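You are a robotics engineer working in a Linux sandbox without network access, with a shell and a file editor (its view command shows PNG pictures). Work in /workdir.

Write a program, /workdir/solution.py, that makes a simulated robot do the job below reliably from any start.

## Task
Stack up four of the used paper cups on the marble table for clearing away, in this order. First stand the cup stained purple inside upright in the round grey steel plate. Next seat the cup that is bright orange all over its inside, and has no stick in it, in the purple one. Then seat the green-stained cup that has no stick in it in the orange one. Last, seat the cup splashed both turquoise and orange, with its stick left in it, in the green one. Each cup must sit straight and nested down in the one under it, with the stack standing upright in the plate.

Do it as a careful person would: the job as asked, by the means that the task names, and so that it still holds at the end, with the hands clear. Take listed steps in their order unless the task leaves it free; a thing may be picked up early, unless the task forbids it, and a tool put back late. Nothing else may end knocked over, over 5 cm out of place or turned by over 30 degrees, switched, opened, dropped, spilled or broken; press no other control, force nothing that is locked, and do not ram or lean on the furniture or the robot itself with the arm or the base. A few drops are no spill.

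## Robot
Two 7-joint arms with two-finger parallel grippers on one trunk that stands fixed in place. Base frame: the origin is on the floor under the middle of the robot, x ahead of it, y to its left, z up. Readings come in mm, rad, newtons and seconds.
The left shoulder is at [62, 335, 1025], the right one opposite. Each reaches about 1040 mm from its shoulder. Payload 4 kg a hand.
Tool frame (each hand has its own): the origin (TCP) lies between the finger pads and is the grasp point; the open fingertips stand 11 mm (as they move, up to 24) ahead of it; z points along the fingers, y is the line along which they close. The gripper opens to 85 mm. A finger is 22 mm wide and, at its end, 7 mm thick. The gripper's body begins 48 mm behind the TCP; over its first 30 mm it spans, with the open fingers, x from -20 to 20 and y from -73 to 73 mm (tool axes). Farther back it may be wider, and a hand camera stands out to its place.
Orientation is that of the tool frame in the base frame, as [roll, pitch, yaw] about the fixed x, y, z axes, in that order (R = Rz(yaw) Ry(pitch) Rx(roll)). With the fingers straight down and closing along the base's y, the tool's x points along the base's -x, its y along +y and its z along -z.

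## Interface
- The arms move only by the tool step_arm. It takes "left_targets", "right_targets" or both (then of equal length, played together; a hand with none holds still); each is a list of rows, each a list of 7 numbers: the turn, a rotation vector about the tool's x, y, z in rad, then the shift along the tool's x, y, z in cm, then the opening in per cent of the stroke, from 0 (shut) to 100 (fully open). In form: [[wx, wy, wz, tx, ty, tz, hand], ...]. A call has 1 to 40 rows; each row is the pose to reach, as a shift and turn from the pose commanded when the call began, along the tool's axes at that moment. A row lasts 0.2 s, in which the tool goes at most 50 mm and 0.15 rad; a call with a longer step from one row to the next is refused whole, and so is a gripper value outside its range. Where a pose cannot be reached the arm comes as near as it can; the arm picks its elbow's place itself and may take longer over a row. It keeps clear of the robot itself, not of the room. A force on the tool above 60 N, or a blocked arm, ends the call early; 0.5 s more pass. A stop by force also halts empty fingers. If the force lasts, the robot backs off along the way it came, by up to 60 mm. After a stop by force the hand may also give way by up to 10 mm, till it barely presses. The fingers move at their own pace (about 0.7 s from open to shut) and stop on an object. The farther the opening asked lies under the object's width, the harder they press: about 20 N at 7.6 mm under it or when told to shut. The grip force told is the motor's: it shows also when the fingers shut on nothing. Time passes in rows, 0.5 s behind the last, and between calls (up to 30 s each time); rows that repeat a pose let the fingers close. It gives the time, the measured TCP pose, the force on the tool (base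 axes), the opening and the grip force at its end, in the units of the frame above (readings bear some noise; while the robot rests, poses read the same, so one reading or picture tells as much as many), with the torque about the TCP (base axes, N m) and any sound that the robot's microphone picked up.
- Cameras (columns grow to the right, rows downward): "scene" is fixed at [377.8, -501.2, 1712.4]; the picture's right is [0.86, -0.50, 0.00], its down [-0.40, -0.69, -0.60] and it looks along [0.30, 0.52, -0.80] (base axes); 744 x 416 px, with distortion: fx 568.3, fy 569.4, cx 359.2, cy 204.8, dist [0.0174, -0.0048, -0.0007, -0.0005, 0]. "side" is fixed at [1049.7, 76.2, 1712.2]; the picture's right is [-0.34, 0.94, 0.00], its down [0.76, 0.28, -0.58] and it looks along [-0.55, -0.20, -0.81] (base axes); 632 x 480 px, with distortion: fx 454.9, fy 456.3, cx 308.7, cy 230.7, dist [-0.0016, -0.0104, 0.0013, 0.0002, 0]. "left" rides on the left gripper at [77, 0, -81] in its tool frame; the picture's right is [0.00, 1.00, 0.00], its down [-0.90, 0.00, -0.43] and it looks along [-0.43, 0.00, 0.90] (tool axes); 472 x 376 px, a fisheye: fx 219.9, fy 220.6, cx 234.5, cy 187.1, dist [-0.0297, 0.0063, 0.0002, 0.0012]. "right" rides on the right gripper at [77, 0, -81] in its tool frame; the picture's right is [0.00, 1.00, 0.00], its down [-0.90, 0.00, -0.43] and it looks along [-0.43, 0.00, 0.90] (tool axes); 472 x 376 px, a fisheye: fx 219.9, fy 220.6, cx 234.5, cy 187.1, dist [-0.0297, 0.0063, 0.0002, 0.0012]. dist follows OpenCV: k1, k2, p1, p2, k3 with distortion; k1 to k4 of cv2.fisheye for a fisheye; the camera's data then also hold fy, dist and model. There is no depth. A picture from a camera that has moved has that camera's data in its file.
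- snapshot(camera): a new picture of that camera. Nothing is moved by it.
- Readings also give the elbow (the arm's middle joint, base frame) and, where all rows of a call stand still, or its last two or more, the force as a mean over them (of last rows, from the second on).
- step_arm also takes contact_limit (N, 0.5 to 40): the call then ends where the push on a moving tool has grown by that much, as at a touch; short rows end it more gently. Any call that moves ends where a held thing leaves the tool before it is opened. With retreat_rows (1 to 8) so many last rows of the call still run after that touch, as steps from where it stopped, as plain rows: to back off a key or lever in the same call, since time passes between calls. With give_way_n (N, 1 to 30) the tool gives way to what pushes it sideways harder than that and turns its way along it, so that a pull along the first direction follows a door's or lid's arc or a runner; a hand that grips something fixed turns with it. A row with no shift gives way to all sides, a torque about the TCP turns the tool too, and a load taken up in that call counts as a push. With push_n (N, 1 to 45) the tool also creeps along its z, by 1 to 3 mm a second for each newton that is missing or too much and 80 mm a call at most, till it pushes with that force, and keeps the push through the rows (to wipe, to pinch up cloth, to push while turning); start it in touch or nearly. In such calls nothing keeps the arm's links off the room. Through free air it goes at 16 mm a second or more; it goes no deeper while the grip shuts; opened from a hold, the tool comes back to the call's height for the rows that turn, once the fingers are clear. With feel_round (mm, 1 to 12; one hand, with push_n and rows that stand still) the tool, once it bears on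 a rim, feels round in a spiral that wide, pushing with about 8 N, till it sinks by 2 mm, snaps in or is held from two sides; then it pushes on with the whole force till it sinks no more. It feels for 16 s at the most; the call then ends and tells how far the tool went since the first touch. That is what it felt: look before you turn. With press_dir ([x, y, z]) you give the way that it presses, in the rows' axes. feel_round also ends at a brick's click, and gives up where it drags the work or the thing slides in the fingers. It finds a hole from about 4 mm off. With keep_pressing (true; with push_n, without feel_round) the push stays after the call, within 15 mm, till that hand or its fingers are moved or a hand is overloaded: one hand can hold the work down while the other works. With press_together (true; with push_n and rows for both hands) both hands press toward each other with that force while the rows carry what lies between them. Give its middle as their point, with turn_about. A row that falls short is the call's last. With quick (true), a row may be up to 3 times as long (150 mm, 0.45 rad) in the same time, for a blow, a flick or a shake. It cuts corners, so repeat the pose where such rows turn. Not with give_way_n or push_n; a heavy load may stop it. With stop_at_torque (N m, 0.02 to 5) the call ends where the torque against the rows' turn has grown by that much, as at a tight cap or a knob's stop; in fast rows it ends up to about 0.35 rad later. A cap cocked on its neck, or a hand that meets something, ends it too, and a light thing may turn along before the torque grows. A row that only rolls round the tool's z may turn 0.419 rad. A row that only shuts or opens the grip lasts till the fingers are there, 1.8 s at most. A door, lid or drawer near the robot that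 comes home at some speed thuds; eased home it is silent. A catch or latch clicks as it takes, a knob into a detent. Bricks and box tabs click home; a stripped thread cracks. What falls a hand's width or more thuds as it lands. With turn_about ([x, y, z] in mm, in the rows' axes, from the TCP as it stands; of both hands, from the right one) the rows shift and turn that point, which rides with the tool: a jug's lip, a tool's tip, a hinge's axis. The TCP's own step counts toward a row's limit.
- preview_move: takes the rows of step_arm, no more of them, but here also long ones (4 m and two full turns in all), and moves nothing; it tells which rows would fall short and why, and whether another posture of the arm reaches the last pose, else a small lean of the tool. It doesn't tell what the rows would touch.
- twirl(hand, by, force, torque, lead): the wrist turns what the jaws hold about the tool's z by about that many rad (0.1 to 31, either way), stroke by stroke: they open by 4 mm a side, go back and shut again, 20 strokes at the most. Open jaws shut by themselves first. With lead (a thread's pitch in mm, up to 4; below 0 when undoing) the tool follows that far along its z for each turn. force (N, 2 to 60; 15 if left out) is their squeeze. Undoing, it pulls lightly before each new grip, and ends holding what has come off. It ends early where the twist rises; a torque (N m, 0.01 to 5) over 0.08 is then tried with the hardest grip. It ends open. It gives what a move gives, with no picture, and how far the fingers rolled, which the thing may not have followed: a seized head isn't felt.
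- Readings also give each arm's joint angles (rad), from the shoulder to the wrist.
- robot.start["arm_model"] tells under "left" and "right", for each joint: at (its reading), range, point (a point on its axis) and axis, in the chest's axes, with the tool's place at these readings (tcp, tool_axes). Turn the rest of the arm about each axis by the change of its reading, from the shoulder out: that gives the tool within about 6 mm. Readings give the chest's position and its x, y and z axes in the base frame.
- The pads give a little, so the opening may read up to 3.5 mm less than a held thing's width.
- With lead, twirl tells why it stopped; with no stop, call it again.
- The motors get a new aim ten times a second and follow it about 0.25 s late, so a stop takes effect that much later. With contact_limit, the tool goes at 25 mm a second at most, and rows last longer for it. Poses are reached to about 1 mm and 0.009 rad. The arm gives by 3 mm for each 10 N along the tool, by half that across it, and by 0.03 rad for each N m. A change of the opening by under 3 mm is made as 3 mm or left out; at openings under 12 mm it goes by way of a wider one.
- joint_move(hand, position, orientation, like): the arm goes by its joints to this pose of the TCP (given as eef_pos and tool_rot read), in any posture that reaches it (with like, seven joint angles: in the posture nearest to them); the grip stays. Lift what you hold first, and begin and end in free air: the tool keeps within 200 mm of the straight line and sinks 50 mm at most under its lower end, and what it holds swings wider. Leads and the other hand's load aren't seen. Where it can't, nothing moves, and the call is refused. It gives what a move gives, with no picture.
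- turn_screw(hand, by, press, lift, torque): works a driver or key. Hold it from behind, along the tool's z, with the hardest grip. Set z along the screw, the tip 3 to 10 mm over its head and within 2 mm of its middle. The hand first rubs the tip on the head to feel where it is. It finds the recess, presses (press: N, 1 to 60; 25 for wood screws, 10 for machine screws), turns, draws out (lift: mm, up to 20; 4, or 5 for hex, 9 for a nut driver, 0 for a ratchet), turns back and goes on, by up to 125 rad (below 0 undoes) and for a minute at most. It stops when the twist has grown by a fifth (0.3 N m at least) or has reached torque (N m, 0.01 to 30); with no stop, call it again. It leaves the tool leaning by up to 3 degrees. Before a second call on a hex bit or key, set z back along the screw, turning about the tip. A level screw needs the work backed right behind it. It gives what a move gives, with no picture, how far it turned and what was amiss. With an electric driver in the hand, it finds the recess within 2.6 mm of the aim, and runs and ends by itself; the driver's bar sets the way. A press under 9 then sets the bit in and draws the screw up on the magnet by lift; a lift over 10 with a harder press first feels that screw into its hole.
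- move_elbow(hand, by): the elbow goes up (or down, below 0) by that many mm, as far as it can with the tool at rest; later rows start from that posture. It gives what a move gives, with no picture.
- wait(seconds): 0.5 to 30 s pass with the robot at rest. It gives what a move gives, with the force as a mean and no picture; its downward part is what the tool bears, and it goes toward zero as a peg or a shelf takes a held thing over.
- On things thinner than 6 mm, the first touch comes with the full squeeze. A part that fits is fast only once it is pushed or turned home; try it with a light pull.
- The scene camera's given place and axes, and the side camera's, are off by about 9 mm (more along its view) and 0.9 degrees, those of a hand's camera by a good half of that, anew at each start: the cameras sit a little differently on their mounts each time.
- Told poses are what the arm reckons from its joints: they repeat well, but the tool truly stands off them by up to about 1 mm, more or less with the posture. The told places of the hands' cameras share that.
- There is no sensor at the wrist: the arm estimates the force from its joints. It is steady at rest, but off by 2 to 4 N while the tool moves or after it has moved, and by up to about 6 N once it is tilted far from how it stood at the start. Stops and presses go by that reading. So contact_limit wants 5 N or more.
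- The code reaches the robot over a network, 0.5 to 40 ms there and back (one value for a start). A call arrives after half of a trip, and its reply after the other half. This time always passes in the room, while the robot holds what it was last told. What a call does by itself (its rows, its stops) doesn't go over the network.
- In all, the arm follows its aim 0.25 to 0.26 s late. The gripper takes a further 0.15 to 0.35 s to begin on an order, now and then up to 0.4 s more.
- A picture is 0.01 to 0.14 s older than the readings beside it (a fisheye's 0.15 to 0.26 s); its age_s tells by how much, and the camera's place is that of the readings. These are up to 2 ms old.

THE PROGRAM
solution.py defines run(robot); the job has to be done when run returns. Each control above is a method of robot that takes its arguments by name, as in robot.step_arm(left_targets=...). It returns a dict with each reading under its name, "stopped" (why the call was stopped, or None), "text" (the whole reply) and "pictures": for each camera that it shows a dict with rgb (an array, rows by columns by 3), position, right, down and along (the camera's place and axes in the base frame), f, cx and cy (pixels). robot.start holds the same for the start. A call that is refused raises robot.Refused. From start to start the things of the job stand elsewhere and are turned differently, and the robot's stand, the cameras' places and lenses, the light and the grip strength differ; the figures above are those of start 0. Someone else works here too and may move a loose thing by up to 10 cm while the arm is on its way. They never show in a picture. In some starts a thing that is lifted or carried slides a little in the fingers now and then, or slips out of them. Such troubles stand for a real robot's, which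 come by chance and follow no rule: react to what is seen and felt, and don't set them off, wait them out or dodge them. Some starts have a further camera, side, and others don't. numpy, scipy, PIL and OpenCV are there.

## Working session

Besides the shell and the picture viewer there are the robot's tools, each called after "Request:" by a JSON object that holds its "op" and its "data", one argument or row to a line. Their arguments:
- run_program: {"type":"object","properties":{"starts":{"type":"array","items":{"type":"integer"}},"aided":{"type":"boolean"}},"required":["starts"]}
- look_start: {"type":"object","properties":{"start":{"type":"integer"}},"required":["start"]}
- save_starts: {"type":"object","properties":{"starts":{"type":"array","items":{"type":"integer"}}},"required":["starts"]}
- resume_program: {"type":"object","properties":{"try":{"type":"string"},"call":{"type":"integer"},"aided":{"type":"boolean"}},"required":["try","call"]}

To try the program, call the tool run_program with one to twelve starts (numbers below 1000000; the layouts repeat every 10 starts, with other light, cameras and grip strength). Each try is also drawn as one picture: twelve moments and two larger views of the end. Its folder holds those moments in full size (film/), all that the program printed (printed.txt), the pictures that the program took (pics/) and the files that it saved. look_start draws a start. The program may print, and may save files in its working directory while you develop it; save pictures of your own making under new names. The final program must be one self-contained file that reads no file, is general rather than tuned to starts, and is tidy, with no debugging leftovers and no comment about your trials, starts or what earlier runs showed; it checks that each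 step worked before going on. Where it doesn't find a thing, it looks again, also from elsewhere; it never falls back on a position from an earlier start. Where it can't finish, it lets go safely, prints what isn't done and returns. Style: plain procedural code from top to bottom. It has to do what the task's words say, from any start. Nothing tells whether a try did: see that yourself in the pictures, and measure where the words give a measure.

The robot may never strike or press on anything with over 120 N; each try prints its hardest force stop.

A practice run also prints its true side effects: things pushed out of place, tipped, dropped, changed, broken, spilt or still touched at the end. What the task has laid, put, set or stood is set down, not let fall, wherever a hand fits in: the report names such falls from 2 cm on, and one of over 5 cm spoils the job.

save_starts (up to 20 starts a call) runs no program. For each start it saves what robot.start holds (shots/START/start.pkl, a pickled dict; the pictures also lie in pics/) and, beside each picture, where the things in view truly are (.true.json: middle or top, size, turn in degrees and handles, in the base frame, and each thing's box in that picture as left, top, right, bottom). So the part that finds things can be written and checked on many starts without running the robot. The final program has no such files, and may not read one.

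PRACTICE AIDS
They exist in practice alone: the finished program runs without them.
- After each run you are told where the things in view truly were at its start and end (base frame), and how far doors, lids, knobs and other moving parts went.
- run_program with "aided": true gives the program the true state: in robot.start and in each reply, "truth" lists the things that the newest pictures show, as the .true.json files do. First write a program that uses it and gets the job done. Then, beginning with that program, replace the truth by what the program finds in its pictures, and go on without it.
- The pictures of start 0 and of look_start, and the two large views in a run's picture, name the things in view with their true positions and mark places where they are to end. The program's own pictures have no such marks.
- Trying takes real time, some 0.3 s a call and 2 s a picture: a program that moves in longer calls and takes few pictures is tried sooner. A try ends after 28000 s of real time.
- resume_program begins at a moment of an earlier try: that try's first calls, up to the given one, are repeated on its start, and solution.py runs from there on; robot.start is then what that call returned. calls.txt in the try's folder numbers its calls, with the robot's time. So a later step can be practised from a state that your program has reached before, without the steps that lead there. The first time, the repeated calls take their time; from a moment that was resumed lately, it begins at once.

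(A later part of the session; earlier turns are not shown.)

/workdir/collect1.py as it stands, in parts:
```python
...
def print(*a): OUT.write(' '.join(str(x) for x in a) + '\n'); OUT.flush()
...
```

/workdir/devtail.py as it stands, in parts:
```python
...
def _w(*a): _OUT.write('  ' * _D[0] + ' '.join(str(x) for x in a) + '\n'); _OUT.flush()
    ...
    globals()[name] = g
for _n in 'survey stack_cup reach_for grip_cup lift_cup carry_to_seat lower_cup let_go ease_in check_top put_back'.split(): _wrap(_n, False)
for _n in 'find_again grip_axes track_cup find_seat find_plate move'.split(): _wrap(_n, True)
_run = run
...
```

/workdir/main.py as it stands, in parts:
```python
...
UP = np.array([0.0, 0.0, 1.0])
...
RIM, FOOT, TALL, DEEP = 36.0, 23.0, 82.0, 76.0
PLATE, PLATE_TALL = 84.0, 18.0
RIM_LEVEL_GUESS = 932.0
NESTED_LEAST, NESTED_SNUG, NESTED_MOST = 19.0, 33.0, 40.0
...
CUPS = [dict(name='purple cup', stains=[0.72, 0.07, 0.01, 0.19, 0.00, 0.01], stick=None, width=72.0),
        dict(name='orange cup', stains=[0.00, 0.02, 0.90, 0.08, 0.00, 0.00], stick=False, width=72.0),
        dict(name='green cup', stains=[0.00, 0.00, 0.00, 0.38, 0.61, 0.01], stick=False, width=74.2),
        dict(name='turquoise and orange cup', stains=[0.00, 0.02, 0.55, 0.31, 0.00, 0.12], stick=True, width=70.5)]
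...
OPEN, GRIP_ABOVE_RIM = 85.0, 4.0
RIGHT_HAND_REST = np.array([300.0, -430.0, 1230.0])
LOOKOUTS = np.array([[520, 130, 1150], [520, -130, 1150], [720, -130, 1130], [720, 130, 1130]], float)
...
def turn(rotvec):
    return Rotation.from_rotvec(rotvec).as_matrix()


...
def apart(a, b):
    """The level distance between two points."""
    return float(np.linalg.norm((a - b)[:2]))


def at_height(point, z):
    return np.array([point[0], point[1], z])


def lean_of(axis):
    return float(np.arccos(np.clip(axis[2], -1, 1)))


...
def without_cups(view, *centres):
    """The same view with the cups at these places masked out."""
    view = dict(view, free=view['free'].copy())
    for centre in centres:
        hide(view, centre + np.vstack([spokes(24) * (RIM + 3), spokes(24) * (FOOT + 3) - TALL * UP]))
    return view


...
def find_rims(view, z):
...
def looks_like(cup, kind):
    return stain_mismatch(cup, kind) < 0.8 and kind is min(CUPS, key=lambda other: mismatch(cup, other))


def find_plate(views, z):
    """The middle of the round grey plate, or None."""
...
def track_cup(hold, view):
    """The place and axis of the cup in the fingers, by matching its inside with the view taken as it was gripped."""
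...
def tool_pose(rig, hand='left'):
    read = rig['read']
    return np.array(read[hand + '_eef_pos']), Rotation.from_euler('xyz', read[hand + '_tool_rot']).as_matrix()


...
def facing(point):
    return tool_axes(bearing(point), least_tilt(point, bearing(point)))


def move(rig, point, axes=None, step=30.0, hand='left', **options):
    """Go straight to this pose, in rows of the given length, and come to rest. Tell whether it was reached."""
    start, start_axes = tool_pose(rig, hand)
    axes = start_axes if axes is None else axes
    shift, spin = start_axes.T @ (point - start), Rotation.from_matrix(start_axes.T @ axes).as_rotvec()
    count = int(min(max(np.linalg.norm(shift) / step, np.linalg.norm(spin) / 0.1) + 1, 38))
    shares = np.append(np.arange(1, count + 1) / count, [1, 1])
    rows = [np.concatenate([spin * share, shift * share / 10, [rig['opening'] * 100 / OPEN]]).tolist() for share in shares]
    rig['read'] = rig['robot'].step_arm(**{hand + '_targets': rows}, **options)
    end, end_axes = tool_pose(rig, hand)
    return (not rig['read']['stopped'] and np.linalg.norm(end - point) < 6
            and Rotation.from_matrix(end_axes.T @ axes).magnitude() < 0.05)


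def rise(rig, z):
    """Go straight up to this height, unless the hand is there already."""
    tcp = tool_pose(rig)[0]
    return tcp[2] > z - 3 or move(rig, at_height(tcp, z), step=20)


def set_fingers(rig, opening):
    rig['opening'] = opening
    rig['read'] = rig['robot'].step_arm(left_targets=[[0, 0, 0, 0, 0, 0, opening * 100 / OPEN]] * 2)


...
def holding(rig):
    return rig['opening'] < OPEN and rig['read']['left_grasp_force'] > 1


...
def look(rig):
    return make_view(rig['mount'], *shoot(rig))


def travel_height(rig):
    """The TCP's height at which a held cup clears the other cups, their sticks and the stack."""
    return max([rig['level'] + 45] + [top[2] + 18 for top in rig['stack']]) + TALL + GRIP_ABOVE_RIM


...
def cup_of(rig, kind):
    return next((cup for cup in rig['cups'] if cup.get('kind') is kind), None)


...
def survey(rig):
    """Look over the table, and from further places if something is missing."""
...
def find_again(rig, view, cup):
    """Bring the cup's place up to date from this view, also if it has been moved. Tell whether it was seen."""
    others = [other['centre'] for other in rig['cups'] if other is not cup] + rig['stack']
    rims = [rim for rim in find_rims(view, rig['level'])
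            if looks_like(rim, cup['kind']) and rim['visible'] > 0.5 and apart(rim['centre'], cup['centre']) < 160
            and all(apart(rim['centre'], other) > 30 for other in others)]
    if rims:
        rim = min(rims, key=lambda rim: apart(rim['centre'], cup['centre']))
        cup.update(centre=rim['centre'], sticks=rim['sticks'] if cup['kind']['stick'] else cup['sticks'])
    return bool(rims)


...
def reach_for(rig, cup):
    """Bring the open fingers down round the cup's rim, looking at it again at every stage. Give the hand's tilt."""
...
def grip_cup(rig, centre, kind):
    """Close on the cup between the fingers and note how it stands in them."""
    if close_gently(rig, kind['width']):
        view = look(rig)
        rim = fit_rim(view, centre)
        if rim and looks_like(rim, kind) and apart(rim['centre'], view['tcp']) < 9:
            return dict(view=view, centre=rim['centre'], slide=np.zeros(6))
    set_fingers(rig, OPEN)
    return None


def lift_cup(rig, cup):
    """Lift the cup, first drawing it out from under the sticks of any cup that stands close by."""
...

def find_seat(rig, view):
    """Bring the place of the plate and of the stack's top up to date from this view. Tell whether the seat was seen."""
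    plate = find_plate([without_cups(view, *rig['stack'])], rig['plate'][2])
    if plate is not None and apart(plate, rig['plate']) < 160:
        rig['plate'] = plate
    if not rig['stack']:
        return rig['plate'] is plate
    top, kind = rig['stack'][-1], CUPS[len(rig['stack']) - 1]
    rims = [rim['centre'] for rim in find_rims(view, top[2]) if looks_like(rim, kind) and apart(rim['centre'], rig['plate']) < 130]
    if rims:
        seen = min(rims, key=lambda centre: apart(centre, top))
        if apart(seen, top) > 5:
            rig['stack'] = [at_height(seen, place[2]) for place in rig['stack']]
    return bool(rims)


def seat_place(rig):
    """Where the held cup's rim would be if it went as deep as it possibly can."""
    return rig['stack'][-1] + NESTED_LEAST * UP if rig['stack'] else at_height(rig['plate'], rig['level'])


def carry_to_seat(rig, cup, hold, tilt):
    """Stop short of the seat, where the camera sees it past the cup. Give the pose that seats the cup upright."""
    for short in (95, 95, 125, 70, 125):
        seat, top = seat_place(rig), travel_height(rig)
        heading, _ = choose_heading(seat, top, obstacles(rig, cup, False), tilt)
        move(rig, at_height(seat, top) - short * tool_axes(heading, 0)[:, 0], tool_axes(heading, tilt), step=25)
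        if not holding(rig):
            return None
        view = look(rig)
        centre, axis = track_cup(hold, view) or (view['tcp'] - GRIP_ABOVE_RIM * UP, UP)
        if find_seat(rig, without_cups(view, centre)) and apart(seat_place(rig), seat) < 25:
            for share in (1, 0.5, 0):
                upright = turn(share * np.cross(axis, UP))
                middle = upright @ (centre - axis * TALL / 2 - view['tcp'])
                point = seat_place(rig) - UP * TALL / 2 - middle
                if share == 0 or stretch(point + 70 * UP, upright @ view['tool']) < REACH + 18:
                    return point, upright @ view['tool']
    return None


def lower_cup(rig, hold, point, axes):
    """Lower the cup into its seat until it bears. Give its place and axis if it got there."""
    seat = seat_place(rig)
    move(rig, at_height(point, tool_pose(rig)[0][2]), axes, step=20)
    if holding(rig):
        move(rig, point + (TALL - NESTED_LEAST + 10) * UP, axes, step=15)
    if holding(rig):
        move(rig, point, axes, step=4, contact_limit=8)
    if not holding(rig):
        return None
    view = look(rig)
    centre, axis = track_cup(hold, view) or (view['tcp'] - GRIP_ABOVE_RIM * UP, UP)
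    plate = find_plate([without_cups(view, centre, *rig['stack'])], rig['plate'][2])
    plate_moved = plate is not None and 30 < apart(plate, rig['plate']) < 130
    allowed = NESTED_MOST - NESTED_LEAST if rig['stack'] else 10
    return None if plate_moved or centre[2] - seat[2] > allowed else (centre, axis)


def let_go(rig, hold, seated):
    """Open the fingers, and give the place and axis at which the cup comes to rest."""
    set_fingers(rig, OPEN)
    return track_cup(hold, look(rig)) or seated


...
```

```bash
cd /workdir && python - <<'E'
s=open('main.py').read()

old=s[s.index("def lower_cup"):s.index("    view = look(rig)\n    centre, axis = track_cup(hold, view) or (view['tcp'] - GRIP_ABOVE_RIM * UP, UP)\n    plate = find_plate")]
new='''def lower_cup(rig, hold, point, axes):
    """Lower the cup into its seat until it bears. Give its place and axis if it got there."""
    seat = seat_place(rig)
    move(rig, at_height(point, tool_pose(rig)[0][2]), axes, step=20)
    if not (holding(rig) and move(rig, point + (TALL - NESTED_LEAST + 10) * UP, axes, step=15)):
        return None
    move(rig, point, axes, step=4, contact_limit=8)
    if not holding(rig):
        return None
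'''
s=s.replace(old,new)

old=s[s.index("def let_go"):]
new='''def seat_cup(rig, cup, hold, tilt):
    """Lift the cup, carry it and lower it into its seat, afresh if it misses. Give its place and axis there."""
    for _ in range(3):
        pose = carry_to_seat(rig, cup, hold, tilt) if holding(rig) and lift_cup(rig, cup) else None
        seated = lower_cup(rig, hold, *pose) if pose else None
        if seated or not pose:
            return seated
    return None


def let_go(rig, hold, seated):
    """Open the fingers, and give the place and axis at which the cup comes to rest."""
    set_fingers(rig, OPEN)
    return track_cup(hold, look(rig)) or seated


def put_back(rig, hold):
    """Stand a cup that can't be seated back where it was taken from."""
    tcp, axes = hold['view']['tcp'], hold['view']['tool']
    rise(rig, travel_height(rig))
    move(rig, at_height(tcp, travel_height(rig)), axes, step=25)
    move(rig, tcp - 2 * UP, axes, step=4, contact_limit=8)
    set_fingers(rig, OPEN)


def look_down_on(rig, kind, centre):
    """Rise clear of this place, farther if need be, until a rim of this kind is seen there. Give the view and the rim."""
    for height in (75, 115, 155):
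        rise(rig, centre[2] + height)
        view = look(rig)
        for rim in find_rims(view, centre[2]):
            if looks_like(rim, kind) and apart(rim['centre'], centre) < 20:
                return view, rim
    return None, None


def after_slip(rig, cup):
    """Expect a cup that has slipped out below the hand. If it fell into the stack, give its place and axis there."""
    set_fingers(rig, OPEN)
    cup['centre'] = at_height(tool_pose(rig)[0], rig['level'])
    if not rig['stack'] or apart(cup['centre'], seat_place(rig)) > RIM:
        return None
    view, rim = look_down_on(rig, cup['kind'], seat_place(rig) + 12 * UP)
    return rim and (view['pos'] + rim['ray'] * RIM / rim['radius'], UP)


def ease_in(rig, kind, centre, axis):
    """Take a cup that has stuck part way by its rim again, ease it out a little, twist it and press it home."""
    for twist in (0.3, -0.3):
        if not rig['stack'] or (centre[2] - rig['stack'][-1][2] < NESTED_SNUG and lean_of(axis) < 0.1):
            break
        rise(rig, centre[2] + 30)
        move(rig, centre + 30 * UP, step=15)
        hold = grip_cup(rig, centre, kind) if move(rig, centre + GRIP_ABOVE_RIM * UP, step=5, contact_limit=8) else None
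        if hold is None:
            break
        tcp, axes = tool_pose(rig)
        axes = turn(twist * UP) @ turn(np.cross(axis, UP)) @ axes
        move(rig, tcp + 10 * UP, axes, step=3)
        move(rig, seat_place(rig) + GRIP_ABOVE_RIM * UP, axes, step=3, contact_limit=8)
        centre, axis = let_go(rig, hold, (centre, axis))
    return centre


def check_top(rig, kind, centre):
    """See that the cup stands on top, nested, in the plate. If so, count it to the stack."""
    view, rim = look_down_on(rig, kind, centre)
    if rim is None or (rig['stack'] and centre[2] - rig['stack'][-1][2] > NESTED_MOST):
        return False
    top = rim['centre']
    plate = find_plate([without_cups(view, top)], rig['plate'][2])
    if plate is not None and apart(plate, rig['plate']) < 130:
        rig['plate'] = plate
    if apart(top, rig['plate']) > PLATE - FOOT - 5:
        return False
    rig['stack'] = [at_height(top, place[2]) for place in rig['stack']] + [top]
    return True


def stack_cup(rig, kind):
    """One attempt at fetching this cup and seating it. Tell whether it now tops the stack."""
    cup = cup_of(rig, kind)
    tilt = reach_for(rig, cup) if cup and rig['plate'] is not None else None
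    if tilt is None:
        survey(rig)
        return False
    hold = grip_cup(rig, cup['centre'], kind)
    if hold is None:
        return False
    seated = seat_cup(rig, cup, hold, tilt)
    if seated:
        seated = let_go(rig, hold, seated)
    elif holding(rig):
        put_back(rig, hold)
        survey(rig)
    else:
        seated = after_slip(rig, cup)
    if not (seated and check_top(rig, kind, ease_in(rig, kind, *seated))):
        return False
    rig['cups'] = [other for other in rig['cups'] if other is not cup]
    return True


def get_ready(rig):
    """Take the right hand out of the way, and bring the left one's camera over the table."""
    angles = Rotation.from_matrix(facing(LOOKOUTS[0])).as_euler('xyz')
    for _ in range(3):
        if move(rig, RIGHT_HAND_REST, hand='right'):
            break
    try:
        rig['read'] = rig['robot'].joint_move(hand='left', position=LOOKOUTS[0].tolist(), orientation=angles.tolist())
    except rig['robot'].Refused:
        rise(rig, LOOKOUTS[0][2])
    return move(rig, LOOKOUTS[0], facing(LOOKOUTS[0]))


def run(robot):
    rig = dict(robot=robot, read=robot.start, opening=OPEN, mount=None, level=RIM_LEVEL_GUESS, cups=[], plate=None, stack=[])
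    if not get_ready(rig):
        print('Nothing is stacked: the left hand does not get over the table.')
        return
    survey(rig)
    for kind in CUPS:
        if not any(stack_cup(rig, kind) for _ in range(6)):
            break
    rise(rig, travel_height(rig))
    left = [kind['name'] for kind in CUPS[len(rig['stack']):]]
    if rig['plate'] is None:
        print('The plate was not found.')
    print('Not stacked: ' + ', '.join(left) + '.' if left else 'All four cups are nested in the plate.')
'''
s=s.replace(old,new)
s=s.replace("""    rig['read'] = rig['robot'].step_arm(**{hand + '_targets': rows}, **options)
""","""    try:
        rig['read'] = rig['robot'].step_arm(**{hand + '_targets': rows}, **options)
    except rig['robot'].Refused:
        return False
""")
open('main.py','w').write(s)
d=open('devtail.py').read()
d=d.replace("check_top put_back'","check_top put_back after_slip'")
open('devtail.py','w').write(d)
E
cat > inject.py <<'E'

# ======== fault injection ========
def _once(name, fn, at=1):
    f = globals()[name]; n = [0]
    def g(*a, **k):
        n[0] += 1
        return fn(f, *a, **k) if n[0] in (at if isinstance(at, tuple) else (at,)) else f(*a, **k)
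    globals()[name] = g
def _drop(rig):
    _w('!! drop'); o = rig['opening']; set_fingers(rig, 80.0); rig['read'] = rig['robot'].wait(seconds=1.0); rig['opening'] = o
def _shift(d):
    def fn(f, rig, *a, **k):
        _w('!! belief shift'); rig['plate'] = rig['plate'] + d; rig['stack'] = [p + d for p in rig['stack']]
        return f(rig, *a, **k)
    return fn
def _drop_over_seat(h):
    def fn(f, rig, hold, point, axes):
        move(rig, at_height(point, tool_pose(rig)[0][2]), axes, step=20)
        if h: move(rig, point + h * UP, axes)
        _drop(rig); return None
    return fn
def _drop_on_way(share):
    def fn(f, rig, cup, hold, tilt):
        t = tool_pose(rig)[0]; move(rig, t + share * (at_height(seat_place(rig), t[2]) - t)); _drop(rig); return None
    return fn
E
cat > case1.py <<'E'
_run2 = run
def run(robot):
    global NESTED_SNUG
    x = robot.start['truth']; key = int(round([t for t in x if t['name'] == 'steel plate'][0]['centre'][0]))
    _w('key', key)
    if key == 793:   # layout 0: belief errors of plate and stack
        _once('carry_to_seat', _shift(np.array([-60., 75., 0])), (1, 3)); 
    elif key == 698: # layout 1: drops over the seat
        _once('lower_cup', _drop_over_seat(0), (1, 3, 5)); _once('lower_cup', _drop_over_seat(45), 4)
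    elif key == 552: # layout 2: forced ease_in
        NESTED_SNUG = 15
    elif key == 528: # layout 3: seat never seen, then more lookouts
        _once('find_seat', lambda f, *a: False, (2, 3, 4, 5, 6)); _once('take_stock', lambda f, *a: f(*a) and False, (1, 3))
    elif key == 712: # layout 4: drops on the way
        _once('carry_to_seat', _drop_on_way(0.2), (3, 5))
    elif key == 687: # layout 5: belief errors after the look
        _once('lower_cup', lambda f, rig, hold, p, ax: _shift(np.array([-50., 60., 0]))(f, rig, hold, p + [-50., 60., 0], ax), (1, 4))
    _run2(robot)
E
cat main.py devtail.py inject.py case1.py > solution.py; python -m pyflakes main.py
```

```text
python3.13: No module named pyflakes
```

Request:
{"op": "run_program", "data": {
  "starts": [50,51,52,53,54,55],
  "aided": true
}}

```text
start 50: the program ran to its end; ended at 159 s after 101 calls; force stops 0; side effects: none; picture: runs/012_start50/film.png
truly, at the start (base frame, mm): purple-stained paper cup middle [793.0, -83.0, 892.0], turned -90.0 degrees; steel plate middle [793.0, 78.0, 861.0], turned -4.0 degrees; orange-stained paper cup middle [655.0, -268.0, 892.0], turned 133.0 degrees; cup purple top [793.0, -84.0, 856.0], turned -90.0 degrees; mint-stained paper cup middle [691.0, -134.0, 892.0], turned 114.0 degrees; cup orange top [655.0, -268.0, 856.0], turned 133.0 degrees; two-tone paper cup middle [570.0, -40.0, 892.0], turned -90.0 degrees; cup front top [691.0, -134.0, 857.0], turned 114.0 degrees; mint-stained stirring stick middle [572.0, -55.0, 910.0], turned -60.0 degrees; scale tare button middle [694.0, 315.0, 869.0], slid to -0.0 (shut 0.0, open 2.0)
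truly, at the end (base frame, mm): purple-stained paper cup middle [791.0, 76.0, 895.0], turned -94.0 degrees; steel plate middle [793.0, 78.0, 861.0], turned -4.0 degrees; orange-stained paper cup middle [790.0, 76.0, 917.0], turned 158.0 degrees; cup purple top [792.0, 76.0, 860.0], turned -94.0 degrees; mint-stained paper cup middle [791.0, 77.0, 947.0], turned 131.0 degrees; cup orange top [791.0, 76.0, 882.0], turned 158.0 degrees; two-tone paper cup middle [790.0, 77.0, 973.0], turned -73.0 degrees; cup front top [792.0, 77.0, 913.0], turned 131.0 degrees; mint-stained stirring stick middle [796.0, 63.0, 991.0], turned -42.0 degrees; clear bottle cap middle [960.0, 78.0, 957.0], turned -90.0 degrees; peach-stained stirring stick middle [942.0, -13.0, 930.0], turned 78.0 degrees; clear bottle middle [960.0, 78.0, 906.0], turned -90.0 degrees; marbled stirring stick middle [841.0, -124.0, 906.0], turned 157.0 degrees; white-tipped stirring stick middle [854.0, -116.0, 896.0], turned 142.0 degrees; pink-stained paper cup middle [853.0, -124.0, 892.0], turned -90.0 degrees; peach-stained paper cup middle [962.0, -40.0, 892.0], turned -90.0 degrees
truly, parts that move: scale tare button slides from 0 (shut) to 2 (open) mm: -0 at the start, -0 to -0 on the way, -0 at the end
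All four cups are nested in the plate.

start 51: the program ran to its end; ended at 182 s after 127 calls; force stops 0; side effects: cup purple was dropped, not set down; purple-stained paper cup was let fall 12 cm into its place; picture: runs/012_start51/film.png
truly, at the start (base frame, mm): purple-stained paper cup middle [743.0, 17.0, 892.0], turned -90.0 degrees; steel plate middle [698.0, 211.0, 860.0], turned -24.0 degrees; orange-stained paper cup middle [543.0, -146.0, 892.0], turned 88.0 degrees; cup purple top [743.0, 16.0, 856.0], turned -90.0 degrees; mint-stained paper cup middle [625.0, -35.0, 892.0], turned -160.0 degrees; cup orange top [543.0, -146.0, 856.0], turned 88.0 degrees; two-tone paper cup middle [520.0, 60.0, 892.0], turned -90.0 degrees; cup front top [625.0, -35.0, 857.0], turned -160.0 degrees; mint-stained stirring stick middle [522.0, 45.0, 910.0], turned -60.0 degrees
truly, at the end (base frame, mm): purple-stained paper cup middle [697.0, 214.0, 895.0], turned -71.0 degrees; steel plate middle [698.0, 211.0, 860.0], turned -24.0 degrees; orange-stained paper cup middle [696.0, 213.0, 919.0], turned 128.0 degrees; cup purple top [697.0, 213.0, 859.0], turned -71.0 degrees; mint-stained paper cup middle [697.0, 213.0, 947.0], turned -123.0 degrees; cup orange top [697.0, 213.0, 884.0], turned 128.0 degrees; two-tone paper cup middle [697.0, 213.0, 971.0], turned -69.0 degrees; cup front top [696.0, 214.0, 912.0], turned -123.0 degrees; mint-stained stirring stick middle [705.0, 199.0, 988.0], turned -40.0 degrees; clear bottle cap middle [910.0, 178.0, 957.0], turned -90.0 degrees; peach-stained stirring stick middle [892.0, 87.0, 930.0], turned 78.0 degrees; clear bottle middle [910.0, 178.0, 906.0], turned -90.0 degrees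; scale tare button middle [644.0, 415.0, 869.0], slid to -0.0 (shut 0.0, open 2.0); marbled stirring stick middle [791.0, -24.0, 906.0], turned 157.0 degrees; white-tipped stirring stick middle [804.0, -16.0, 896.0], turned 142.0 degrees; pink-stained paper cup middle [803.0, -24.0, 892.0], turned -90.0 degrees
truly, parts that move: scale tare button slides from 0 (shut) to 2 (open) mm: -0 at the start, -0 to -0 on the way, -0 at the end
All four cups are nested in the plate.

start 52: the program ran to its end; ended at 236 s after 162 calls; force stops 0; side effects: none; picture: runs/012_start52/film.png
truly, at the start (base frame, mm): purple-stained paper cup middle [693.0, 17.0, 892.0], turned -90.0 degrees; steel plate middle [552.0, 270.0, 860.0], turned -9.0 degrees; orange-stained paper cup middle [516.0, -130.0, 892.0], turned 51.0 degrees; cup purple top [693.0, 16.0, 856.0], turned -90.0 degrees; mint-stained paper cup middle [595.0, -16.0, 892.0], turned -90.0 degrees; cup orange top [516.0, -130.0, 856.0], turned 51.0 degrees; two-tone paper cup middle [470.0, 60.0, 892.0], turned -90.0 degrees; cup front top [594.0, -16.0, 857.0], turned -90.0 degrees; mint-stained stirring stick middle [472.0, 45.0, 910.0], turned -60.0 degrees
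truly, at the end (base frame, mm): purple-stained paper cup middle [551.0, 266.0, 895.0], turned -87.0 degrees; steel plate middle [552.0, 270.0, 860.0], turned -9.0 degrees; orange-stained paper cup middle [550.0, 266.0, 918.0], turned 74.0 degrees; cup purple top [551.0, 266.0, 859.0], turned -87.0 degrees; mint-stained paper cup middle [550.0, 266.0, 948.0], turned -81.0 degrees; cup orange top [551.0, 266.0, 883.0], turned 74.0 degrees; two-tone paper cup middle [550.0, 266.0, 974.0], turned -64.0 degrees; cup front top [551.0, 266.0, 913.0], turned -81.0 degrees; mint-stained stirring stick middle [557.0, 251.0, 992.0], turned -42.0 degrees; scale tare button middle [594.0, 415.0, 869.0], slid to -0.0 (shut 0.0, open 2.0); scale middle [680.0, 470.0, 859.0], turned -90.0 degrees; clear bottle cap middle [860.0, 178.0, 957.0], turned -90.0 degrees; peach-stained stirring stick middle [842.0, 87.0, 930.0], turned 78.0 degrees; clear bottle middle [860.0, 178.0, 906.0], turned -90.0 degrees; marbled stirring stick middle [741.0, -24.0, 906.0], turned 157.0 degrees; white-tipped stirring stick middle [754.0, -16.0, 896.0], turned 142.0 degrees
truly, parts that move: scale tare button slides from 0 (shut) to 2 (open) mm: -0 at the start, -0 to -0 on the way, -0 at the end
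All four cups are nested in the plate.

start 53: the program ran to its end; ended at 251 s after 157 calls; force stops 0; side effects: none; picture: runs/012_start53/film.png
truly, at the start (base frame, mm): purple-stained paper cup middle [743.0, 17.0, 892.0], turned -90.0 degrees; steel plate middle [528.0, 226.0, 860.0], turned 157.0 degrees; orange-stained paper cup middle [587.0, -245.0, 892.0], turned 164.0 degrees; cup purple top [743.0, 16.0, 856.0], turned -90.0 degrees; mint-stained paper cup middle [623.0, -47.0, 892.0], turned -1.0 degrees; cup orange top [587.0, -245.0, 856.0], turned 164.0 degrees; two-tone paper cup middle [520.0, 60.0, 892.0], turned -90.0 degrees; cup front top [623.0, -47.0, 857.0], turned -1.0 degrees; mint-stained stirring stick middle [522.0, 45.0, 910.0], turned -60.0 degrees; scale tare button middle [644.0, 415.0, 869.0], slid to -0.0 (shut 0.0, open 2.0); marbled stirring stick middle [791.0, -24.0, 906.0], turned 157.0 degrees; cream-stained stirring stick middle [759.0, -115.0, 903.0], turned 179.0 degrees
truly, at the end (base frame, mm): purple-stained paper cup middle [526.0, 227.0, 895.0], turned -77.0 degrees; steel plate middle [528.0, 226.0, 860.0], turned 157.0 degrees; orange-stained paper cup middle [526.0, 226.0, 918.0], turned -165.0 degrees; cup purple top [526.0, 226.0, 859.0], turned -77.0 degrees; mint-stained paper cup middle [526.0, 227.0, 945.0], turned 15.0 degrees; cup orange top [526.0, 227.0, 883.0], turned -165.0 degrees; two-tone paper cup middle [526.0, 227.0, 972.0], turned -72.0 degrees; cup front top [526.0, 226.0, 911.0], turned 15.0 degrees; mint-stained stirring stick middle [533.0, 214.0, 989.0], turned -41.0 degrees; scale tare button middle [644.0, 415.0, 869.0], slid to -0.0 (shut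 0.0, open 2.0); scale middle [730.0, 470.0, 859.0], turned -90.0 degrees; clear bottle cap middle [910.0, 178.0, 957.0], turned -90.0 degrees; marbled stirring stick middle [791.0, -24.0, 906.0], turned 157.0 degrees; white-tipped stirring stick middle [804.0, -16.0, 896.0], turned 142.0 degrees; peach-stained stirring stick middle [892.0, 87.0, 930.0], turned 78.0 degrees; pink-stained paper cup middle [803.0, -24.0, 892.0], turned -90.0 degrees
truly, parts that move: scale tare button slides from 0 (shut) to 2 (open) mm: -0 at the start, -0 to -0 on the way, -0 at the end
All four cups are nested in the plate.

start 54: the program ran to its end; ended at 183 s after 125 calls; force stops 0; side effects: none; picture: runs/012_start54/film.png
truly, at the start (base frame, mm): purple-stained paper cup middle [743.0, -83.0, 892.0], turned -90.0 degrees; steel plate middle [712.0, 78.0, 860.0], turned -92.0 degrees; orange-stained paper cup middle [568.0, -264.0, 892.0], turned 13.0 degrees; cup purple top [743.0, -84.0, 856.0], turned -90.0 degrees; mint-stained paper cup middle [645.0, -116.0, 892.0], turned -90.0 degrees; cup orange top [568.0, -264.0, 856.0], turned 13.0 degrees; two-tone paper cup middle [520.0, -40.0, 892.0], turned -90.0 degrees; cup front top [644.0, -116.0, 857.0], turned -90.0 degrees; mint-stained stirring stick middle [522.0, -55.0, 910.0], turned -60.0 degrees; cream-stained stirring stick middle [759.0, -215.0, 903.0], turned 179.0 degrees
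truly, at the end (base frame, mm): purple-stained paper cup middle [712.0, 80.0, 895.0], turned -84.0 degrees; steel plate middle [712.0, 78.0, 860.0], turned -92.0 degrees; orange-stained paper cup middle [712.0, 80.0, 917.0], turned 42.0 degrees; cup purple top [712.0, 79.0, 859.0], turned -84.0 degrees; mint-stained paper cup middle [712.0, 79.0, 947.0], turned -76.0 degrees; cup orange top [712.0, 80.0, 882.0], turned 42.0 degrees; two-tone paper cup middle [712.0, 79.0, 973.0], turned -74.0 degrees; cup front top [712.0, 80.0, 912.0], turned -76.0 degrees; mint-stained stirring stick middle [718.0, 65.0, 991.0], turned -44.0 degrees; clear bottle cap middle [910.0, 78.0, 957.0], turned -90.0 degrees; peach-stained stirring stick middle [892.0, -13.0, 930.0], turned 78.0 degrees; clear bottle middle [910.0, 78.0, 906.0], turned -90.0 degrees; marbled stirring stick middle [791.0, -124.0, 906.0], turned 157.0 degrees; white-tipped stirring stick middle [804.0, -116.0, 896.0], turned 142.0 degrees; pink-stained paper cup middle [803.0, -124.0, 892.0], turned -90.0 degrees; peach-stained paper cup middle [912.0, -40.0, 892.0], turned -90.0 degrees
truly, parts that move: scale tare button slides from 0 (shut) to 2 (open) mm: -0 at the start, -0 to -0 on the way, -0 at the end
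All four cups are nested in the plate.

start 55: the program ran to its end; ended at 166 s after 106 calls; force stops 0; side effects: none; picture: runs/012_start55/film.png
truly, at the start (base frame, mm): purple-stained paper cup middle [743.0, -33.0, 892.0], turned -90.0 degrees; steel plate middle [687.0, 136.0, 860.0], turned -86.0 degrees; orange-stained paper cup middle [592.0, -229.0, 892.0], turned -87.0 degrees; cup purple top [743.0, -34.0, 856.0], turned -90.0 degrees; mint-stained paper cup middle [634.0, -87.0, 892.0], turned -124.0 degrees; cup orange top [592.0, -228.0, 856.0], turned -87.0 degrees; two-tone paper cup middle [520.0, 10.0, 892.0], turned -90.0 degrees; cup front top [634.0, -87.0, 857.0], turned -124.0 degrees; mint-stained stirring stick middle [522.0, -5.0, 910.0], turned -60.0 degrees
truly, at the end (base frame, mm): purple-stained paper cup middle [687.0, 137.0, 895.0], turned -83.0 degrees; steel plate middle [687.0, 136.0, 860.0], turned -86.0 degrees; orange-stained paper cup middle [687.0, 137.0, 920.0], turned -59.0 degrees; cup purple top [687.0, 137.0, 859.0], turned -83.0 degrees; mint-stained paper cup middle [639.0, 195.0, 909.0], turned -106.0 degrees; cup orange top [687.0, 137.0, 885.0], turned -59.0 degrees; two-tone paper cup middle [640.0, 195.0, 935.0], turned -71.0 degrees; cup front top [638.0, 197.0, 875.0], turned -106.0 degrees; mint-stained stirring stick middle [647.0, 180.0, 952.0], turned -40.0 degrees; scale tare button middle [644.0, 365.0, 869.0], slid to -0.0 (shut 0.0, open 2.0); clear bottle cap middle [910.0, 128.0, 957.0], turned -90.0 degrees; scale middle [730.0, 420.0, 859.0], turned -90.0 degrees; peach-stained stirring stick middle [892.0, 37.0, 930.0], turned 78.0 degrees; clear bottle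 middle [910.0, 128.0, 906.0], turned -90.0 degrees; marbled stirring stick middle [791.0, -74.0, 906.0], turned 157.0 degrees; white-tipped stirring stick middle [804.0, -66.0, 896.0], turned 142.0 degrees
truly, parts that move: scale tare button slides from 0 (shut) to 2 (open) mm: -0 at the start, -0 to -0 on the way, -0 at the end
All four cups are nested in the plate.
```

```bash
cd /workdir && python rep.py 012; grep -A26 "belief shift" runs/012_start55/out.txt | cut -c1-190 | grep -v "^--" | sed -n '1,12p;28,60p'; grep -A22 "!! drop" runs/012_start51/out.txt | grep -v "step_\|wait" | cut -c1-160 | sed -n 14,60p
```

```text
start50 plate 3 pitch [22, 30, 26] off 1 tilt [1, 1, 1, 0] est [21, 30, 26] grip<=12 {'stop': 1, 'short': 3}
start51 plate 3 pitch [24, 28, 24] off 1 tilt [0, 0, 1, 1] est [29, 33, 16] grip<=8 {'retry': 1, 'unseen': 1, 'aim': 3, 'ease': 1}
start52 plate 4 pitch [23, 30, 26] off 1 tilt [0, 1, 1, 2] est [24, 29, 27] grip<=12 {'aim': 1, 'stop': 4, 'ease': 3, 'short': 4}
start53 plate 2 pitch [23, 27, 27] off 1 tilt [0, 0, 0, 1] est [23, 28, 25] grip<=12 {'retry': 2, 'aim': 2, 'left': 1, 'back': 1, 'short': 1, 'surv': 1}
start54 plate 2 pitch [22, 30, 26] off 1 tilt [0, 0, 1, 1] est [21, 30, 26] grip<=15 {'retry': 2, 'aim': 2, 'stop': 2, 'short': 2}
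start55 plate 1 pitch [25, -11, 26] off 75 tilt [0, 1, 3, 4] est [24, -9, 24] grip<=12 {'stop': 2, 'short': 2}
  !! belief shift
  > lower_cup
    #26 step_ 46s [638.0, 196.4, 1062.4] Fz 2.4 op 70.8 9.0 
    #27 step_ 48s [637.8, 196.3, 1007.6] Fz 2.3 op 70.8 9.4 
    #28 step_ 52s [639.2, 196.4, 949.3] Fz 0.9 op 70.4 9.5 STOP stopped in row 18 (left hand): the force on the tool changed by as much as was asked; the commanded pose now lies on the row's
    < move False 
    #29 snap pur [638, 197, 912] t1 | ora [592, -229, 892] t0 | min [634, -87, 892] t0 | two [520, 10, 892] t0 | ste [687, 136, 860] t0
    < track_cup ([637.5, 197.4, 951.1] [0.01, -0.0, 1.0]) 
    < find_plate [684.6, 137.7, 867.1] 
  < lower_cup None 
  > lift_cup
    #30 step_ 55s [639.4, 196.1, 1062.6] Fz -0.1 op 70.4 9.3 
  !! belief shift
  > lower_cup
    #77 step_ 126s [635.1, 197.1, 1064.2] Fz 0.4 op 73.2 10.9 
    #78 step_ 127s [635.2, 196.9, 1055.5] Fz 1.7 op 73.2 10.3 
    #79 step_ 132s [634.4, 196.9, 981.9] Fz 2.3 op 73.2 10.3 
    #80 snap pur [686, 138, 895] t0 | ora [686, 138, 919] t1 | min [635, 197, 938] t0 | two [520, 10, 892] t0 | ste [687, 136, 860] t0
    < track_cup ([635.0, 197.3, 977.9] [-0.0, 0.0, 1.0]) 
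    < find_plate None 
  < lower_cup ([635.0, 197.3, 977.9] [-0.0, 0.0, 1.0]) 
  > let_go
    #81 step_ 133s [634.4, 197.0, 981.9] Fz 2.6 op 85.2 0.0 
    #82 snap pur [686, 138, 895] t0 | ora [686, 138, 919] t1 | min [637, 195, 909] t5 | two [520, 10, 892] t0 | ste [687, 136, 860] t0
    < track_cup ([639.7, 192.5, 950.3] [0.06, -0.05, 1.0]) 
  < let_go ([639.7, 192.5, 950.3] [0.06, -0.05, 1.0]) 
  > ease_in
  < ease_in [639.7, 192.5, 950.3] 
  > check_top
    #83 step_ 135s [634.5, 196.9, 1025.9] Fz 1.5 op 85.2 0.1 
    #84 snap pur [686, 138, 895] t0 | ora [686, 138, 919] t1 | min [637, 195, 909] t5 | two [520, 10, 892] t0 | ste [687, 136, 860] t0
    < find_plate None 
  < check_top True plate [642.2, 194.8, 867.1] stack ([639.6, 192.6, 935.3] [639.6, 192.6, 959.2] [639.6, 192.6, 950.3]) level 931.1
< stack_cup True 
> stack_cup
  > reach_for
    < grip_axes (-0.61 0.45) 
    #85 step_ 137s [634.1, 197.0, 1063.1] Fz -0.1 op 85.2 0.0 
    #86 step_ 139s [518.1, 12.9, 1063.0] Fz 1.3 op 85.2 0.0 
  < reach_for 0.45 
  > grip_cup
--
  !! drop
  > after_slip
    #74 snap pur [697, 213, 895] t0 | ora [696, 213, 918] t0 | min [625, -35, 892] t0 | two [520, 60, 892] t0 | ste [698, 211, 860] t0
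  < after_slip ([697.2, 214.2, 959.7] [0.0, 0.0, 1.0]) 
  > ease_in
  < ease_in [697.2, 214.2, 959.7] 
  > check_top
    #75 snap pur [697, 213, 895] t0 | ora [696, 213, 918] t0 | min [625, -35, 892] t0 | two [520, 60, 892] t0 | ste [698, 211, 860] t0
    < find_plate [697.9, 214.6, 865.8] 
  < check_top True plate [697.9, 214.6, 865.8] stack ([697.4, 214.2, 930.8] [697.4, 214.2, 959.7]) level 929.8
< stack_cup True 
> stack_cup
  > reach_for
    < grip_axes (-0.58 0.45) 
    #77 snap pur [697, 213, 895] t0 | ora [696, 213, 918] t0 | min [625, -35, 892] t0 | two [520, 60, 892] t0 | ste [698, 211, 860] t0
    < find_again True [625.5, -34.8, 929.8]
    #79 snap pur [697, 213, 895] t0 | ora [696, 213, 918] t0 | min [625, -35, 892] t0 | two [520, 60, 892] t0 | ste [698, 211, 860] t0
    < find_again True [625.4, -35.1, 929.8]
--
  !! drop
  > after_slip
    #94 snap pur [697, 212, 895] t0 | ora [697, 212, 918] t0 | min [697, 212, 948] t1 | two [520, 60, 892] t0 | ste [698, 211, 860] t0
  < after_slip ([698.7, 212.3, 992.9] [0.0, 0.0, 1.0]) 
  > ease_in
    > grip_cup
      #99 snap pur [697, 212, 895] t0 | ora [697, 212, 918] t0 | min [697, 212, 948] t1 | two [520, 60, 892] t0 | ste [698, 211, 860] t0
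    < grip_cup {[699.8, 211.8, 992.9]} 
    > let_go
      #103 snap pur [697, 214, 895] t0 | ora [696, 213, 919] t0 | min [697, 213, 946] t1 | two [520, 60, 892] t0 | ste [698, 211, 860] t0
      < track_cup ([700.1, 213.6, 992.3] [0.01, -0.01, 1.0]) 
    < let_go ([700.1, 213.6, 992.3] [0.01, -0.01, 1.0]) 
```

```bash
cd /workdir && grep -B8 -A16 "left the tool" runs/012_start53/out.txt | cut -c1-170; grep -B2 "move False" runs/012_start50/out.txt | cut -c1-120; grep -A4 "!! drop" runs/012_start54/out.txt | cut -c1-150;  grep -A14 "!! drop" runs/012_start54/out.txt | grep snap
```

```text
    < find_again True [586.9, -244.8, 930.7]
  < reach_for 0.51 
  > grip_cup
    #49 step_ 87s [585.7, -244.0, 935.5] Fz 4.2 op 71.5 11.4 
    #50 wait 88s [585.7, -244.0, 935.4] Fz 4.5 op 71.5 11.8 
    #51 snap pur [527, 227, 895] t0 | ora [586, -245, 892] t0 | min [623, -47, 892] t0 | two [520, 60, 892] t0 | ste [528, 226, 860] t0
  < grip_cup {[586.9, -244.7, 930.7]} 
  > lift_cup
    #52 step_ 90s [585.6, -243.8, 1020.4] Fz 0.8 op 67.1 0.0 STOP stopped in row 5 (left hand): the held thing left the tool; the commanded pose is now the measured one
    < move False 
  < lift_cup False 
  > after_slip
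    #53 step_ 91s [585.6, -243.8, 1020.4] Fz 0.8 op 85.3 0.1 
  < after_slip None 
< stack_cup False 
> stack_cup
  > reach_for
    < grip_axes (-0.84 0.51) 
    #54 step_ 93s [585.3, -243.6, 1061.8] Fz 0.5 op 85.3 0.1 
    #55 step_ 94s [586.0, -244.2, 1061.6] Fz 0.3 op 85.3 0.2 
    #56 snap pur [527, 227, 895] t0 | ora [590, -250, 892] t0 | min [623, -47, 892] t0 | two [520, 60, 892] t0 | ste [528, 226, 860] t0
    < find_again True [589.0, -247.9, 930.7]
    #57 step_ 96s [588.5, -247.9, 967.0] Fz 1.6 op 85.3 0.0 
    #58 snap pur [527, 227, 895] t0 | ora [590, -250, 892] t0 | min [623, -47, 892] t0 | two [520, 60, 892] t0 | ste [528, 226, 860] t0
    < find_again True [589.5, -248.5, 930.7]
    #73 step_ 117s [790.5, 77.5, 1053.2] Fz 2.2 op 72.8 9.8 
    #74 step_ 122s [790.6, 76.5, 989.5] Fz 2.7 op 73.3 9.7 STOP stopped in row 20 (left hand): the force on the tool cha
    < move False 
--
    #94 step_ 148s [788.9, 77.2, 1084.0] Fz 2.1 op 69.2 11.4 
    #95 step_ 152s [788.2, 77.7, 1016.4] Fz 8.0 op 69.2 11.6 
    < move False 
--
  > check_top
    #99 step_ 157s [788.0, 77.6, 1080.8] Fz 1.5 op 85.2 0.0 
    < move False 
  !! drop
  #67 step_ 106s [657.6, -77.7, 1061.0] Fz 0.8 op 80.3 0.0 
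  #68 wait 108s [657.6, -77.7, 1061.0] Fz 1.0 op 80.3 0.0 
  > after_slip
    #69 step_ 109s [657.6, -77.7, 1061.0] Fz 0.9 op 85.3 0.0 
--
  !! drop
  #102 step_ 153s [556.3, -14.8, 1090.3] Fz 0.9 op 80.0 0.1 
  #103 wait 154s [556.3, -14.8, 1090.2] Fz 0.9 op 80.0 0.0 
  > after_slip
    #104 step_ 155s [556.3, -14.8, 1090.2] Fz 0.8 op 84.7 0.0 
    #71 snap pur [711, 80, 895] t0 | ora [711, 80, 917] t1 | min [658, -77, 892] t0 | two [520, -40, 892] t0 | ste [712, 78, 860] t0
    #73 snap pur [711, 80, 895] t0 | ora [711, 80, 917] t1 | min [658, -77, 892] t0 | two [520, -40, 892] t0 | ste [712, 78, 860] t0
    #106 snap pur [712, 80, 895] t0 | ora [712, 80, 917] t1 | min [712, 80, 946] t1 | two [559, -15, 892] t0 | ste [712, 78, 860] t0
    #108 snap pur [712, 80, 895] t0 | ora [712, 80, 917] t1 | min [712, 80, 946] t1 | two [559, -15, 892] t0 | ste [712, 78, 860] t0
```

```bash
cd /workdir && python - <<'E'
s=open('main.py').read()

old=s[s.index("def find_seat"):s.index("def seat_place")]
new='''def find_seat(rig, view, cup, centre):
    """Bring the places of the plate and the stack up to date, looking past the cup. Tell whether its seat was seen."""
    view = without_cups(view, centre, *[other['centre'] for other in rig['cups'] if other is not cup])
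    plate = find_plate([without_cups(view, *rig['stack'])], rig['plate'][2])
    if plate is not None and apart(plate, rig['plate']) < 160:
        rig['plate'] = plate
    if not rig['stack']:
        return rig['plate'] is plate
    top, kind = rig['stack'][-1], CUPS[len(rig['stack']) - 1]
    rims = [rim['centre'] for rim in find_rims(view, top[2])
            if looks_like(rim, kind) and rim['visible'] > 0.3 and apart(rim['centre'], rig['plate']) < 130]
    if rims:
        seen = min(rims, key=lambda place: apart(place, top))
        if apart(seen, top) > 5:
            rig['stack'] = [at_height(seen, place[2]) for place in rig['stack']]
    return bool(rims)


'''
s=s.replace(old,new)
s=s.replace("if find_seat(rig, without_cups(view, centre)) and","if find_seat(rig, view, cup, centre) and")

old=s[s.index("def lower_cup"):s.index("def seat_cup")]
new='''def in_seat(rig, view, cup, centre):
    """Tell whether the cup is as deep as it should be, and neither the plate nor the stack shows off to one side of it."""
    find_seat(rig, view, cup, centre)
    if rig['stack']:
        top = rig['stack'][-1]
        return apart(centre, top) < 20 and apart(centre, rig['plate']) < PLATE - FOOT and 10 < centre[2] - top[2] < NESTED_MOST
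    return apart(centre, rig['plate']) < 30 and abs(centre[2] - rig['level']) < 10


def lower_cup(rig, cup, hold, point, axes):
    """Lower the cup into its seat until it bears. Give its place and axis if it got there."""
    deepest = seat_place(rig)[2]
    move(rig, at_height(point, tool_pose(rig)[0][2]), axes, step=20)
    if not (holding(rig) and move(rig, point + (TALL - NESTED_LEAST + 10) * UP, axes, step=15)):
        return None
    for further in (0, 7):
        move(rig, point - further * UP, axes, step=4, contact_limit=8)
        if not holding(rig):
            return None
        view = look(rig)
        centre, axis = track_cup(hold, view) or (view['tcp'] - GRIP_ABOVE_RIM * UP, UP)
        if centre[2] > deepest - further + 2:
            return (centre, axis) if in_seat(rig, view, cup, centre) else None
    return None


'''
s=s.replace(old,new)
s=s.replace("lower_cup(rig, hold, *pose)","lower_cup(rig, cup, hold, *pose)")

old=s[s.index("def check_top"):s.index("def stack_cup")]
new='''def check_top(rig, cup, centre):
    """See from above that the cup stands in its seat. If so, count it to the stack."""
    view, rim = look_down_on(rig, cup['kind'], centre)
    if rim is None or not in_seat(rig, view, cup, rim['centre']):
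        return False
    rig['stack'] = [at_height(rim['centre'], place[2]) for place in rig['stack']] + [rim['centre']]
    rig['cups'] = [other for other in rig['cups'] if other is not cup]
    return True


'''
s=s.replace(old,new)
s=s.replace("""    if not (seated and check_top(rig, kind, ease_in(rig, kind, *seated))):
        return False
    rig['cups'] = [other for other in rig['cups'] if other is not cup]
    return True
""","""    return bool(seated) and check_top(rig, cup, ease_in(rig, kind, *seated))
""")
s=s.replace("cup.update(centre=rim['centre'], sticks=","cup.update(centre=rim['centre'], radius=rim['radius'], sticks=")
s=s.replace("rim['ray'] * RIM / rim['radius']","rim['ray'] * cup['radius'] / rim['radius']")
open('main.py','w').write(s)
d=open('inject.py').read()
d=d.replace("def fn(f, rig, hold, point, axes):","def fn(f, rig, cup, hold, point, axes):")
open('inject.py','w').write(d)
d=open('devtail.py').read()
d=d.replace("find_seat find_plate move","find_seat find_plate move in_seat")
open('devtail.py','w').write(d)
E
cat > case2.py <<'E'
_run2 = run
def _late(d):
    d = np.array(d + [0.])
    return lambda f, rig, cup, hold, p, ax: _shift(d)(f, rig, cup, hold, p + d, ax)
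def run(robot):
    global NESTED_SNUG, least_tilt
    x = robot.start['truth']; key = int(round([t for t in x if t['name'] == 'steel plate'][0]['centre'][0]))
    _w('key', key)
    if key == 698: # layout 1: drops over the seat
        _once('lower_cup', _drop_over_seat(45), (2, 3, 4))
    elif key == 552: # layout 2
        _once('lower_cup', _late([70., -60]), (1, 3, 5, 7))
    elif key == 528: # layout 3: steep tilt
        lt = least_tilt; least_tilt = lambda p, h: max(lt(p, h), 0.9 if p[2] < 1129 and p[1] < 0 else 0)
    elif key == 687: # layout 5: belief errors after the look
        _once('lower_cup', _late([-50., 60]), (1, 3, 5, 7))
    elif key == 726: # layout 7
        _once('lower_cup', _late([-90., -10]), (1, 3, 5, 7))
    _run2(robot)
E
cat main.py devtail.py inject.py case2.py > solution.py
```

```text
(no output)
```

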